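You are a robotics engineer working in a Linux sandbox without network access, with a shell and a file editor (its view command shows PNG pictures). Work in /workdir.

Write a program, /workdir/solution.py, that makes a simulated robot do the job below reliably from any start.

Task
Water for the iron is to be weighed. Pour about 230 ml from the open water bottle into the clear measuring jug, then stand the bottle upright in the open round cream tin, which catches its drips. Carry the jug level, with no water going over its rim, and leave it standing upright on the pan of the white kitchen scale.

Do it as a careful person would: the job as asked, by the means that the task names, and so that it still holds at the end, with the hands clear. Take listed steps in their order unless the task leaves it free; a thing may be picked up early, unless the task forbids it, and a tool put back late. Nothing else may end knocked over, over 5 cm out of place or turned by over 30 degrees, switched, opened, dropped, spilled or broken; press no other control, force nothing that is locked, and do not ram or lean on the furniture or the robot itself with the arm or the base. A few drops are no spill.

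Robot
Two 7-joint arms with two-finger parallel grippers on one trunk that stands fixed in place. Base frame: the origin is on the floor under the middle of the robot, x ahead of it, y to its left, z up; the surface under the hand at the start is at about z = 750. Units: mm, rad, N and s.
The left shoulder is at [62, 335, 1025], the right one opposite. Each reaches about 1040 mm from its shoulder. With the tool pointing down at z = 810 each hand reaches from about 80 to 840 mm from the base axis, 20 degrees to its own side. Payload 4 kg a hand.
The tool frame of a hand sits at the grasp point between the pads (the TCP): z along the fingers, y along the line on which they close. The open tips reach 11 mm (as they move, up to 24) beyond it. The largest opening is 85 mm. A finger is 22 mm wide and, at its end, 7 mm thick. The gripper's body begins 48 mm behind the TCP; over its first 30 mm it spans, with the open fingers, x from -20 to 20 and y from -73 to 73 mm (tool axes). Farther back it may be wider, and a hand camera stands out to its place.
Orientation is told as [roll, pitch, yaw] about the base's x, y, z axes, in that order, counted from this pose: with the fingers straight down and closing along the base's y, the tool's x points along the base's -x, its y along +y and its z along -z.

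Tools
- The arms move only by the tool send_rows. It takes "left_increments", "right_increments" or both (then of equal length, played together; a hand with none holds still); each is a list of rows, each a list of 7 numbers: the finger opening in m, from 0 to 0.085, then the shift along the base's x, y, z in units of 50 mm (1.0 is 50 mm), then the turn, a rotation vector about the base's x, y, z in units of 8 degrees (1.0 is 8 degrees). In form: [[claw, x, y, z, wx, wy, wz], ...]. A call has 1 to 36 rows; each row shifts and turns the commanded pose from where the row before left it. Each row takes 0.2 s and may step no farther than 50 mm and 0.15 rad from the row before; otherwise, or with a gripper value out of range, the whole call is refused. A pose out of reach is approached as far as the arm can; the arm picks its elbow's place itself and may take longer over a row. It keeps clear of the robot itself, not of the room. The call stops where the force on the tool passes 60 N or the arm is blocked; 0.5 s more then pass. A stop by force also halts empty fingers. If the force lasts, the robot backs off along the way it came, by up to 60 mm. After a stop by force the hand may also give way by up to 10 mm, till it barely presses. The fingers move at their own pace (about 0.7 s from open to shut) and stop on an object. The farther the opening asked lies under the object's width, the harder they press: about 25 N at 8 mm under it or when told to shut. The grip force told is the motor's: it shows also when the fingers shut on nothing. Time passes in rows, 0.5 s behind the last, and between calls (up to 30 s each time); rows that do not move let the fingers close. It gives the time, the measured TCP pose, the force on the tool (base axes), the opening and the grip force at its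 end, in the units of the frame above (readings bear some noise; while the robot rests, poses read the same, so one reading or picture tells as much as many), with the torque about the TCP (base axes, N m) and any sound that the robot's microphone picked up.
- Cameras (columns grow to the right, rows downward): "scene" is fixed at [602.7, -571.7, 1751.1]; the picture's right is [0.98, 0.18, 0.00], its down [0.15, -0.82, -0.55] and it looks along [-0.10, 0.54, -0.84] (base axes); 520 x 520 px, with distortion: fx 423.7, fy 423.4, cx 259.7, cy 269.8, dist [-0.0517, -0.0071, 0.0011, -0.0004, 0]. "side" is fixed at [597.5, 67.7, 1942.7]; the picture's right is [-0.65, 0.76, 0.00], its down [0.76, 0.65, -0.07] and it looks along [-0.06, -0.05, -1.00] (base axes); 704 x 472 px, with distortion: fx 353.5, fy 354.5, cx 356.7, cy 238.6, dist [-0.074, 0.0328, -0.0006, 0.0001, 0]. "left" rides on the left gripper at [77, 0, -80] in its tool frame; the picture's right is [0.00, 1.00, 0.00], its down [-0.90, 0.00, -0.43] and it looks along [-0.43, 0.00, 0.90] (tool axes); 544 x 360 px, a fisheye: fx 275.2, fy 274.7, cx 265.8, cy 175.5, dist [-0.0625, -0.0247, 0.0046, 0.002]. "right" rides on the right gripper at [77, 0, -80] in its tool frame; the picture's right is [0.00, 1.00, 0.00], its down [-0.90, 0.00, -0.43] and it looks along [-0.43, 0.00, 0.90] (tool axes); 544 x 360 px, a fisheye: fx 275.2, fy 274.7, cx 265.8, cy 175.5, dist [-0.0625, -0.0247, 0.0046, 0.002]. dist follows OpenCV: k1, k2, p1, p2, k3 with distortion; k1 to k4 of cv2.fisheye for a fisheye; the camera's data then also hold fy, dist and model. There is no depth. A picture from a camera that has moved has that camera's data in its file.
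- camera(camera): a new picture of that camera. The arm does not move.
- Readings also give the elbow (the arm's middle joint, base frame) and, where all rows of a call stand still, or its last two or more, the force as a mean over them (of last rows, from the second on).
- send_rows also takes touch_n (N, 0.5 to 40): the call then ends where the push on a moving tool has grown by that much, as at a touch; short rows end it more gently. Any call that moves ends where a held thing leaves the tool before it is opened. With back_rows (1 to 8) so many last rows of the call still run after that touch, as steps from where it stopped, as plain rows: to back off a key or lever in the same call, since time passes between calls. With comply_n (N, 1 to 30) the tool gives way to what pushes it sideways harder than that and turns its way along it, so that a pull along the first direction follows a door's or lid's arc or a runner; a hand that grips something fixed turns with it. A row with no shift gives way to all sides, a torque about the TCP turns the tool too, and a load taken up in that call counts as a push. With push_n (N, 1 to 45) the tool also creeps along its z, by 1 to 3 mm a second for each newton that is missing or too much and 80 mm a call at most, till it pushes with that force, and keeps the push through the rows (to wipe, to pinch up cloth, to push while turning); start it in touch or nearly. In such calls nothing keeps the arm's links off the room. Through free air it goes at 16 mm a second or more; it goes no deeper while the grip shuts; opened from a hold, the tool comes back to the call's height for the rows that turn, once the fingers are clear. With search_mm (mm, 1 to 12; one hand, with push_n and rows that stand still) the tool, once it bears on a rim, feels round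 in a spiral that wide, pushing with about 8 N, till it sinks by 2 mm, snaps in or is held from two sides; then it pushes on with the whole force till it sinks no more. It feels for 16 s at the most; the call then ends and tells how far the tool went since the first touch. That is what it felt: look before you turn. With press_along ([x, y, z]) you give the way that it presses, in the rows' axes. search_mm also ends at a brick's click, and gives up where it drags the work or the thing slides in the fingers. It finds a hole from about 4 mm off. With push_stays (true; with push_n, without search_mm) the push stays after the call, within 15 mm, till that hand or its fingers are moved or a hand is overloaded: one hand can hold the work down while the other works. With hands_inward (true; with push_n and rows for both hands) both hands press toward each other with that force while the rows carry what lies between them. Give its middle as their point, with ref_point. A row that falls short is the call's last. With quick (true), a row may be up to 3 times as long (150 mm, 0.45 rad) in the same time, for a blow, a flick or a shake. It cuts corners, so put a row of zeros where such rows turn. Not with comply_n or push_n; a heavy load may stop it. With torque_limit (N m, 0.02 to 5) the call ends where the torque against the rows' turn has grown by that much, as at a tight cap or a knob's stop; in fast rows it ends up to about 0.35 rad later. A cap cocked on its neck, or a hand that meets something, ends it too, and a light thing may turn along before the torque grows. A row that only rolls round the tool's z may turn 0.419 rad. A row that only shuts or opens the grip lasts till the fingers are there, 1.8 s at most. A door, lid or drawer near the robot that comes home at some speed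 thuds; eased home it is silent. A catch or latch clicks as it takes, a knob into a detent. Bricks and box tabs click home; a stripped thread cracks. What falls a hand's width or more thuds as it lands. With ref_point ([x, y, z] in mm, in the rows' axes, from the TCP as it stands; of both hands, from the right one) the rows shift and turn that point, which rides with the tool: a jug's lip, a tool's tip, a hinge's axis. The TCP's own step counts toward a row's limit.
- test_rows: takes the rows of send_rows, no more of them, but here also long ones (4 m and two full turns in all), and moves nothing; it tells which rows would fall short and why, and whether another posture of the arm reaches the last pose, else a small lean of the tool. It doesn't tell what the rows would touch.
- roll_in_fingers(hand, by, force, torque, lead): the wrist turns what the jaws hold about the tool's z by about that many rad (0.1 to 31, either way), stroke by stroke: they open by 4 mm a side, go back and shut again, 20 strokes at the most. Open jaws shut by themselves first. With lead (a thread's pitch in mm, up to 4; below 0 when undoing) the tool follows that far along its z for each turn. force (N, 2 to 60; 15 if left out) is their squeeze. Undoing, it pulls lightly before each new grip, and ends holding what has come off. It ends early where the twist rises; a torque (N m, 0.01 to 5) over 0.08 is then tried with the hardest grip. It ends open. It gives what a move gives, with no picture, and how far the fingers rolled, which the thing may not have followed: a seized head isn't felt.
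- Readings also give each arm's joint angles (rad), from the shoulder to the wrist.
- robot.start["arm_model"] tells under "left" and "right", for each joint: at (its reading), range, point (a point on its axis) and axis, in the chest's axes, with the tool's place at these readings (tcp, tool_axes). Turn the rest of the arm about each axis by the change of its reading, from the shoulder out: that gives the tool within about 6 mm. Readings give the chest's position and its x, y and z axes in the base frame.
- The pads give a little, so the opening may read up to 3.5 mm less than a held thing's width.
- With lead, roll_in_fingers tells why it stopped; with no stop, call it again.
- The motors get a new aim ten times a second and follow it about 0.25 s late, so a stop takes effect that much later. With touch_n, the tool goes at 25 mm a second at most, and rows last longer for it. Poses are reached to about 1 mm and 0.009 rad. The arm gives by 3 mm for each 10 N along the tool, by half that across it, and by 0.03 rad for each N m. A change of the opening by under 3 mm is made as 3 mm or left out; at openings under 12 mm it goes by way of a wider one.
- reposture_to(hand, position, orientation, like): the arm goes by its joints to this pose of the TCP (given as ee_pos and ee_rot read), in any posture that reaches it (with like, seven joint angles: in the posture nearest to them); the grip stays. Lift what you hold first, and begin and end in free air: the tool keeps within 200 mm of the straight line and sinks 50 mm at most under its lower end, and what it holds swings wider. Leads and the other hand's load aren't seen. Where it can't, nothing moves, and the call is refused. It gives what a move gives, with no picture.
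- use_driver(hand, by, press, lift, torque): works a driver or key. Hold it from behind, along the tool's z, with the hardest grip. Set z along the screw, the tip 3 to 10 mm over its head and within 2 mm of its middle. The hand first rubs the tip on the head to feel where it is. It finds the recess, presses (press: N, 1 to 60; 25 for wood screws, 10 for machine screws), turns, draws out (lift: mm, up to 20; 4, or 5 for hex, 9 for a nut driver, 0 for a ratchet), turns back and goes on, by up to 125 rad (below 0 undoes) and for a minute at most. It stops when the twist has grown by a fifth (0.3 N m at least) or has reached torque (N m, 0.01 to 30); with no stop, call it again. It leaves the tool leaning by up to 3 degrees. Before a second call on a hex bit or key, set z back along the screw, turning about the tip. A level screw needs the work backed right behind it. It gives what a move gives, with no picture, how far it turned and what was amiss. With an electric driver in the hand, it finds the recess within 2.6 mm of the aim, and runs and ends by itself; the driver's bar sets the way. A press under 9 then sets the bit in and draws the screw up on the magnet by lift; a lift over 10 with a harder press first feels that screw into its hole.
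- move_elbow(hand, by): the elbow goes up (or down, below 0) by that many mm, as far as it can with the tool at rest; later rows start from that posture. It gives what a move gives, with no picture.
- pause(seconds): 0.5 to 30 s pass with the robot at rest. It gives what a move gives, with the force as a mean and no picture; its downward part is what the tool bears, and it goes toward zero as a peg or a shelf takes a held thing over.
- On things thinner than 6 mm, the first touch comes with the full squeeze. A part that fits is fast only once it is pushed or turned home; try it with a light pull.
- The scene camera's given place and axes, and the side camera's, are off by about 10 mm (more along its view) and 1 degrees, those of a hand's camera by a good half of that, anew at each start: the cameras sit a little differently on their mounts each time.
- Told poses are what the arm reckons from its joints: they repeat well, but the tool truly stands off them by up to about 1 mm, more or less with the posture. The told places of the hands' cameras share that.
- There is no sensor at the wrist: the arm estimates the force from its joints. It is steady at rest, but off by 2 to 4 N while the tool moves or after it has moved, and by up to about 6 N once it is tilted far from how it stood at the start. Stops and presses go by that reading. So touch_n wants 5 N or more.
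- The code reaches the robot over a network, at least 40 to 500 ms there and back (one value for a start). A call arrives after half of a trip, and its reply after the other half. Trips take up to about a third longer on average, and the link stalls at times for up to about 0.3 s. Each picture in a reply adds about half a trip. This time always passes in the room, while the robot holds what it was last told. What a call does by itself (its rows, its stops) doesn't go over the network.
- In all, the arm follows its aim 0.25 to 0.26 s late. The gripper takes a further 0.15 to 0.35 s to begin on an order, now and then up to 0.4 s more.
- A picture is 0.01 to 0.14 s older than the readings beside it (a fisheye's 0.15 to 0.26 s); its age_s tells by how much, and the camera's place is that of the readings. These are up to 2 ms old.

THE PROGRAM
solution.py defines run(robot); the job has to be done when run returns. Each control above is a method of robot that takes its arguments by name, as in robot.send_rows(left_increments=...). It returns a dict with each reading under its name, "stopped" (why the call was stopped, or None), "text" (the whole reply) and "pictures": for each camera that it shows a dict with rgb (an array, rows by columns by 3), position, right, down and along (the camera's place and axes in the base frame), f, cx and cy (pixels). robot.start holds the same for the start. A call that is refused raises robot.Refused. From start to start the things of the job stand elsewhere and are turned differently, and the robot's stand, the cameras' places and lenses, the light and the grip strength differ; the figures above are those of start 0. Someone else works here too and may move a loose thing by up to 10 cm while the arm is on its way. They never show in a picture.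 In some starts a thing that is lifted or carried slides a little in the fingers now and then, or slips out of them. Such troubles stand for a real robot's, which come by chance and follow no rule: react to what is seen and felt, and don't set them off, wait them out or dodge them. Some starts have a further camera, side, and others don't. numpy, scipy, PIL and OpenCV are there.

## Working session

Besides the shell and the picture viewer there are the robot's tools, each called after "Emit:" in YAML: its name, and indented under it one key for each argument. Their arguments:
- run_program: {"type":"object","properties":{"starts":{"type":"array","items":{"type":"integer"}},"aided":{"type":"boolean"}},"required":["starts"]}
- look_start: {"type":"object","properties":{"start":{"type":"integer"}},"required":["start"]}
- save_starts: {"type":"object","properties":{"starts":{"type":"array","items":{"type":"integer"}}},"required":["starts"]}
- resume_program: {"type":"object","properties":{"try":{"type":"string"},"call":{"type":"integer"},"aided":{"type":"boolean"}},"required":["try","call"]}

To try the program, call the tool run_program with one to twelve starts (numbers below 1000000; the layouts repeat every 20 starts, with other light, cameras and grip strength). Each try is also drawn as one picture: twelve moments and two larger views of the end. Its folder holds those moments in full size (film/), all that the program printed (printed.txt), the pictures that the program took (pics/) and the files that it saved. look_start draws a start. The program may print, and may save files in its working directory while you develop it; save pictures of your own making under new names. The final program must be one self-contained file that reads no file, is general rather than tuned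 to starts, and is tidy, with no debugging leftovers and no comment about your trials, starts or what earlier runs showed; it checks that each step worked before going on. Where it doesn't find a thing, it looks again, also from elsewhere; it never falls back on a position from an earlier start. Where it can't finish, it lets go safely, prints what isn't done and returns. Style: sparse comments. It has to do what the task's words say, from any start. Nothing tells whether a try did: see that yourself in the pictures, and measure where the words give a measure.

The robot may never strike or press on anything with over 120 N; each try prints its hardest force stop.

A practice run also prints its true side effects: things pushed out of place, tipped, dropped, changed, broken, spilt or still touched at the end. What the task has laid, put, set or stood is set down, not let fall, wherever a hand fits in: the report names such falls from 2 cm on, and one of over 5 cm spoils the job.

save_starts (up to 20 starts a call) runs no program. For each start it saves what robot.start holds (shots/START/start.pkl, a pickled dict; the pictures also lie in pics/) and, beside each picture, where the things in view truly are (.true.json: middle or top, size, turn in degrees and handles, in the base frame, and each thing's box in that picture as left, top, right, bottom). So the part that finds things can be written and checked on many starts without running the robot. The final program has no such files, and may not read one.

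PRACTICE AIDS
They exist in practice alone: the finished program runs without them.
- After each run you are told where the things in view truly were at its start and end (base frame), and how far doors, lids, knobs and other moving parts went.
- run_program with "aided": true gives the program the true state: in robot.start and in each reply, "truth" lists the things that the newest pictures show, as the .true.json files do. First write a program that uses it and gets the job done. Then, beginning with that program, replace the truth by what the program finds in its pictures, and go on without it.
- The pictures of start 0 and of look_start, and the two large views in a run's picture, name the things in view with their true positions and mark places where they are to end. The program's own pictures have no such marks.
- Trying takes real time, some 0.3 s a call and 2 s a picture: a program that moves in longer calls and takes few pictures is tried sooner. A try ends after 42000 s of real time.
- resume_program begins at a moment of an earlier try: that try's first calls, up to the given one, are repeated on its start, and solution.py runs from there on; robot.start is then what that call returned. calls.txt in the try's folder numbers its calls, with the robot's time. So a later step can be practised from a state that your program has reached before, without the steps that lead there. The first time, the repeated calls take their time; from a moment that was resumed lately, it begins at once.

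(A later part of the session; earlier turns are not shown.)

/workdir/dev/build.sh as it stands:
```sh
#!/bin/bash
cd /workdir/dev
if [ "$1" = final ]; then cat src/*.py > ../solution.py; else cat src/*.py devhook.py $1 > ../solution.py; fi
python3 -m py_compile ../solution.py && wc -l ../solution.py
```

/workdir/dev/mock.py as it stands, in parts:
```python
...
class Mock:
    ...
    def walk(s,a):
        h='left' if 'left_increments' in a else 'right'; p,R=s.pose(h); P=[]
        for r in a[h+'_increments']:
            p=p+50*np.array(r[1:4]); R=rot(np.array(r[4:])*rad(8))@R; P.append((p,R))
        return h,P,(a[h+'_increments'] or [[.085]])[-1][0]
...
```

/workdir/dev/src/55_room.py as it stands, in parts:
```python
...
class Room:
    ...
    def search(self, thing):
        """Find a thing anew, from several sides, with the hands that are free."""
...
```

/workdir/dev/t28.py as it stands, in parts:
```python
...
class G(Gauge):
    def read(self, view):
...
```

View /workdir/v/a.png

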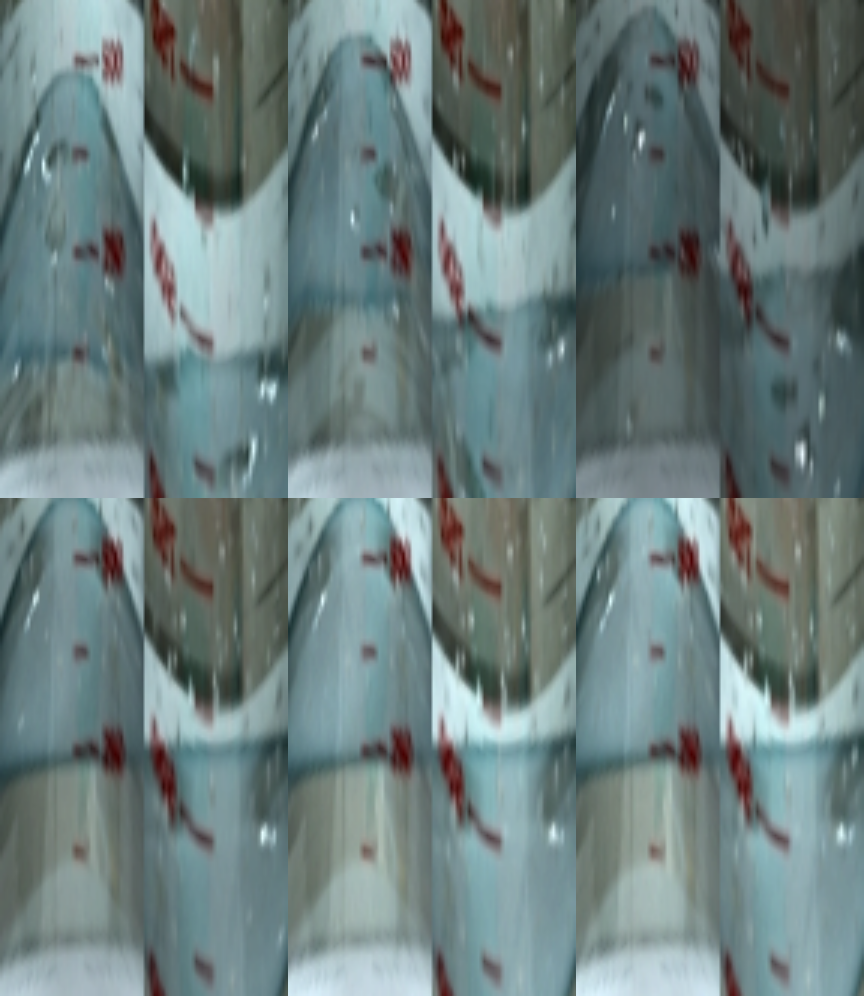

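```bash
cd /workdir; cat > dev/seq.py <<'E'
import sys,glob,re,itertools
for d in sys.argv[1:]:
    C=[l for l in open(d+'/calls.txt').read().split('\n') if l.strip()]
    def k(l):
        w=re.search(r'(send_rows|camera|test_rows|reposture_to|pause)',l); return w[1][0] if w else '?'
    print(d,' '.join(f'{a}{n if n>1 else ""}' for a,n in ((a,len(list(g))) for a,g in itertools.groupby(map(k,C)))))
    print('  ',' '.join(p.split('_')[-1][0] for p in sorted(glob.glob(d+'/pics/*.png'))))
E
head -3 runs/024_start225/calls.txt; python3 dev/seq.py runs/024_start225 runs/024_start246; cat dev/src/20_view.py
```

```text
1 1.5 s reposture_to
2 1.7 s camera
3 6.0 s reposture_to
runs/024_start225 r c r c t s c t s c t s c t s c t s c t s t2 s c s c s2 c s c s5 t s c t s c t2 s c s c s2 c s c t s c t s t s c s c2 s c2 s p c2 s p c2 s p c2 s p c p c p c p c s t s c2 t s2 c2 s6 c2 s r t s c t4 s c s c s6 c s5 c s
   l r s s r l l l r r r l l l l l l l l l l r l l r r l r l r l r l r r r r r l l r l r r r r r r
runs/024_start246 r c r c t s c t s c t s c t s c t s c t s t s c s c s2 c s c t s c t s t s c s c2 s c2 s p c2 s p c2 s p c2 s p c p c p c p c s t s c2 t s2 c2 s5 c2 s r t s c t s c s c s6 c s4 c s
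   l r s s r l l l r r r l l l l r l l r r l r l r l r l r r r r r l l r l r r r r r r

# Cameras

class View:
    """One picture with its camera. `mount` corrects the camera's told place (shift, turn)."""

    def __init__(self, picture, mount=None):
        self.rgb = np.ascontiguousarray(picture['rgb'])
        self.told_place = np.array(picture['position'], float)
        u, _, v = np.linalg.svd(np.array([picture['right'], picture['down'], picture['along']], float).T)
        self.told_axes = u @ v
        self.focal = np.array([picture['f'], picture.get('fy', picture['f'])], float)
        self.centre = np.array([picture['cx'], picture['cy']], float)
        self.fisheye = picture.get('model') == 'fisheye'
        self.dist = np.r_[picture.get('dist', []), np.zeros(5)][:5]
        self.correct(np.zeros(6) if mount is None else mount)
        self.log = np.log(self.rgb.astype(np.float32) + 20)
        self.clear = self.unblocked()
        self.fields = {}

    def correct(self, mount):
        self.place = self.told_place + self.told_axes @ mount[:3]
        self.axes = self.told_axes @ rot(mount[3:])

    def lowered(self, by):
        """The same picture, in which what stands `by` over the table seems to stand on it."""
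        view = copy.copy(self)
        view.place = self.place - UP * by
        return view

    def blur_for(self, places):
        """A blur that bridges the steps of a coarse search near these places."""
        distance = norm(self.place - at(places[len(places) // 2], TABLE + 140))
        return 1.8 if distance > 260 else 2.8 if distance > 170 else 4.5

    def unblocked(self):
        """The part of the picture that is neither the fisheye's border nor the open fingers."""
        if not self.fisheye:
            return np.ones(self.rgb.shape[:2], np.uint8)
        mask = np.zeros(self.rgb.shape[:2], np.uint8)
        cv2.circle(mask, tuple(int(c) for c in self.centre), int(0.93 * self.focal[0]), 1, -1)
        half = np.array([[.3, .55], [.22, .4], [.25, .12], [.47, .12], [.72, .32], [2, .35], [2, 2]])
        outline = np.vstack([half, half[::-1] * [-1, 1]])
        cv2.fillPoly(mask, [np.int32(outline * self.focal + self.centre)], 0)
        mask[:2] = mask[-2:] = 0
        return mask

    def project(self, points):
        c, k = (points - self.place) @ self.axes, self.dist
        if self.fisheye:
            r = np.hypot(c[..., 0], c[..., 1]) + 1e-9
            t = np.minimum(np.arctan2(r, c[..., 2]), 1.5)
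            s = t * t
            d = c[..., :2] * (t * (1 + s * (k[0] + s * (k[1] + s * (k[2] + s * k[3])))) / r)[..., None]
        else:
            x, y = (np.clip(c[..., i] / np.maximum(c[..., 2], 1e-3), -1.6, 1.6) for i in (0, 1))
            s = x * x + y * y
            g = 1 + s * (k[0] + s * (k[1] + s * k[4]))
            d = np.stack([x * g + 2 * k[2] * x * y + k[3] * (s + 2 * x * x),
                          y * g + 2 * k[3] * x * y + k[2] * (s + 2 * y * y)], -1)
        return d * self.focal + self.centre

    def sample(self, image, points):
        return pick(image, self.project(points))

    def edges(self, blur):
        """Edge strength and direction (as a doubled angle), evened out for contrast."""
        if blur not in self.fields:
            if 'tensor' not in self.fields:
                smooth = cv2.GaussianBlur(self.log.mean(2), (0, 0), 0.7)
                gx, gy = (cv2.Scharr(smooth, cv2.CV_32F, i, 1 - i, scale=1 / 32) for i in (1, 0))
                energy = gx * gx + gy * gy
                noise = np.percentile(energy[self.clear > 0], 25)
                level = cv2.GaussianBlur(energy, (0, 0), 2.5) + 8 * noise + 0.002 ** 2
                self.fields['tensor'] = np.dstack([gx * gx - gy * gy, 2 * gx * gy]) / level[..., None]
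            self.fields[blur] = cv2.GaussianBlur(self.fields['tensor'], (0, 0), blur) * self.clear[..., None]
        return self.fields[blur]

    def support(self, points, tangents, blur=0.8):
        """For each point of a model's curve, how well an edge of the picture runs along it."""
        uv = self.project(points)
        d = self.project(points + tangents) - uv
        du, dv = d[..., 0], d[..., 1]
        field = pick(self.edges(blur), uv)
        return (field[..., 0] * (dv * dv - du * du) - field[..., 1] * 2 * du * dv) / (du * du + dv * dv + 1e-9)


def pick(image, uv):
    """The image's values at pixel places of any shape; zero outside it."""
    flat = uv.reshape(-1, 2).astype(np.float32)
    padded = np.zeros((-(-len(flat) // 512) * 512, 2), np.float32)
    padded[:len(flat)] = flat
    values = cv2.remap(image, padded.reshape(-1, 512, 2), None, cv2.INTER_LINEAR)
    return values.reshape(len(padded), -1)[:len(flat)].reshape(uv.shape[:-1] + image.shape[2:])


def grid(box, step, z):
    x, y = np.meshgrid(np.arange(box[0], box[1] + 1e-6, step), np.arange(box[2], box[3] + 1e-6, step))
    return np.stack([x, y, np.full(x.shape, float(z))], -1)


def table_matches(views, reach):
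    """Patches of the table top that are seen in two views: (view, view, ray, ray)."""
    step, half = 2.0, 11
    plane = grid((200, 1100, -700, 400), step, TABLE + 3)
    margin = half + reach
    maps = []
    for view in views:
        sight = plane - view.place
        distance = norm(sight, axis=-1)
        valid = (view.sample(view.clear, plane) > 0) & (-sight[..., 2] > 0.4 * distance) & (distance < 750)
        valid = cv2.erode(np.uint8(valid), np.ones((2 * half + 3,) * 2, np.uint8))
        valid[:margin] = valid[-margin:] = 0
        valid[:, :margin] = valid[:, -margin:] = 0
        maps.append((cv2.GaussianBlur(view.sample(view.log, plane), (0, 0), 1.0), valid))
    matches = []
    for a, (image, valid) in enumerate(maps):
        corner = cv2.cornerMinEigenVal(image.mean(2), 15) + cv2.cornerMinEigenVal(image[..., 0], 15)
        for y, x in np.argwhere((corner == cv2.dilate(corner, np.ones((13, 13)))) & (valid > 0) & (corner > 2e-5)):
            patch = image[y - half:y + half + 1, x - half:x + half + 1]
            for b, (other, other_valid) in enumerate(maps):
                if b == a or not other_valid[y, x]:
                    continue
                window = other[y - margin:y + margin + 1, x - margin:x + margin + 1]
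                peak = sharp_peak(cv2.matchTemplate(window, patch, cv2.TM_CCOEFF_NORMED))
                if peak is not None:
                    twin = plane[y, x] + step * np.r_[peak - reach, 0]
                    matches.append((a, b, (plane[y, x] - views[a].place) @ views[a].axes,
                                    (twin - views[b].place) @ views[b].axes))
    return matches


def sharp_peak(score):
    i, j = np.unravel_index(score.argmax(), score.shape)
    if score[i, j] < 0.88 or not (0 < i < score.shape[0] - 1 and 0 < j < score.shape[1] - 1):
        return None
    w = score[i - 1:i + 2, j - 1:j + 2].astype(float)
    cross = (w[0, 2] + w[2, 0] - w[2, 2] - w[0, 0]) / 4
    curve = np.array([[2 * w[1, 1] - w[1, 0] - w[1, 2], cross], [cross, 2 * w[1, 1] - w[0, 1] - w[2, 1]]])
    if np.linalg.eigvalsh(curve)[0] < 0.004:
        return None
    shift = np.linalg.solve(curve, [(w[1, 2] - w[1, 0]) / 2, (w[2, 1] - w[0, 1]) / 2])
    return np.array([j, i]) + shift if np.abs(shift).max() <= 1 else None


def calibrate(shots):
    """How the hand cameras sit on their mounts, from (hand, view) pairs that show the table."""
    views = [view for _, view in shots]
    spread = np.tile([5, 5, 5, .008, .008, .008], 2)

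    def mounts(x):
        found = dict(zip(('left', 'right'), (x[:12] * spread).reshape(2, 6)))
        for hand, view in shots:
            view.correct(found[hand])
        return found

    def gaps(x):
        mounts(x)
        places, axes = np.array([v.place for v in views]), np.array([v.axes for v in views])
        hits, slopes = [], []
        for index, rays in ((first, first_rays), (second, second_rays)):
            d = np.einsum('nij,nj->ni', axes[index], rays)
            slopes.append(d[:, :2] / d[:, 2:])
            hits.append(places[index, :2] + slopes[-1] * (TABLE + 3 + 2 * x[12] - places[index, 2:]))
        e, parallax = hits[0] - hits[1], slopes[0] - slopes[1]
        size = norm(parallax, axis=1) + 1e-6
        along = (e * parallax).sum(1) / size
        across = (e[:, 0] * parallax[:, 1] - e[:, 1] * parallax[:, 0]) / size
        return np.c_[along / np.hypot(0.8, 2.5 * size), across / 0.8]

    x = np.zeros(13)
    for reach, widths in ((14, (8, 4, 2)), (7, (1.5, 1.0))):
        matches = table_matches(views, reach)
        if len(matches) < 40:
            return None
        first, second, first_rays, second_rays = (np.array(column) for column in zip(*matches))
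        for width in np.repeat(widths, 3):
            e = (gaps(x) / width) ** 2
            weight = 0.5 / (1 + np.c_[e.sum(1), e[:, 1] + np.minimum(0.1 * e[:, 0], 1)])
            x = least_squares(lambda v: np.r_[(gaps(v) * weight).ravel(), v], x, max_nfev=4).x
    return mounts(x) if (norm(gaps(x), axis=1) < 1.5).sum() >= 40 else None
```

View /workdir/runs/024_start225/film.png

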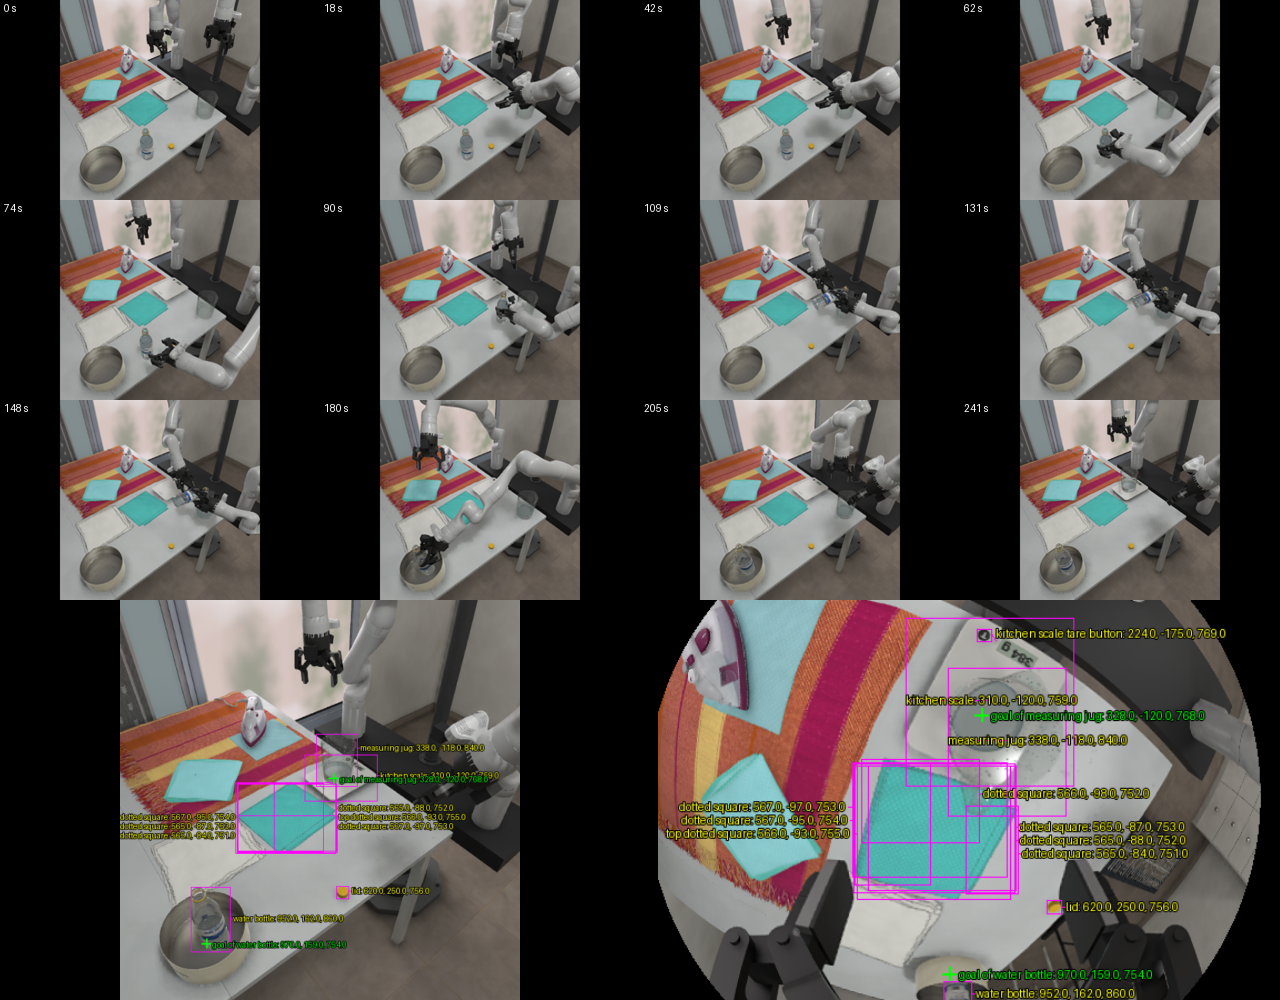

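```bash
cd /workdir/dev; ./build.sh final; awk 'length>120{print FILENAME": "FNR}' ../solution.py; python3 - <<'E'
import re,ast,collections
s=open('/workdir/solution.py').read(); t=ast.parse(s)
names=set()
for n in ast.walk(t):
    if isinstance(n,(ast.FunctionDef,ast.ClassDef)): names.add(n.name)
    if isinstance(n,ast.Name) and isinstance(n.ctx,ast.Store): names.add(n.id)
    if isinstance(n,ast.Attribute) and isinstance(n.ctx,ast.Store): names.add(n.attr)
print('used once:',[n for n in names if len(re.findall(r'\b'+n+r'\b',s))<2])
print([l for l in s.split('\n') if 'print(' in l or 'open(' in l or 'truth' in l])
E
python3 -m pyflakes ../solution.py 2>&1 | head; cp ../solution.py final_v2.py; grep -n "#" ../solution.py
```

```text
1351 ../solution.py
used once: []
["                print(f'While letting go: {trouble}.')", "            print(f'Stopped: {trouble}. Not done: ' + '; '.join(words for words, _ in steps[i:]) + '.')", "    print(f'Done, with about {JUG.water:.0f} ml in the jug.')"]
python3.13: No module named pyflakes
31:# Geometry
143:# Cameras
325:# The things: their shapes, and finding them in pictures
400:    posts = ()  # upright cylinders that enclose it: (offset along the yaw, radius, height)
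555:# The bottle in the hand, and the water in the jug
560:RING_OFFSET = np.array([0.0, 0.0, 9.0])  # the pads' middle lies beyond the TCP
642:# Robot
756:# Keeping clear of things
852:    # Looking
907:# The job
919:OVER_TABLE, OVER_SCALE = 40.0, 64.0  # so low that a jug that slides down lands before it leaves the pinch
930:        self.onsets = []  # for each level reading, the tilt at which the flow would have begun
955:    # The bottle in the left hand
1013:    # Pouring
1110:    # The bottle into the tin
1153:    # The jug onto the scale
1270:    # When something goes wrong
```

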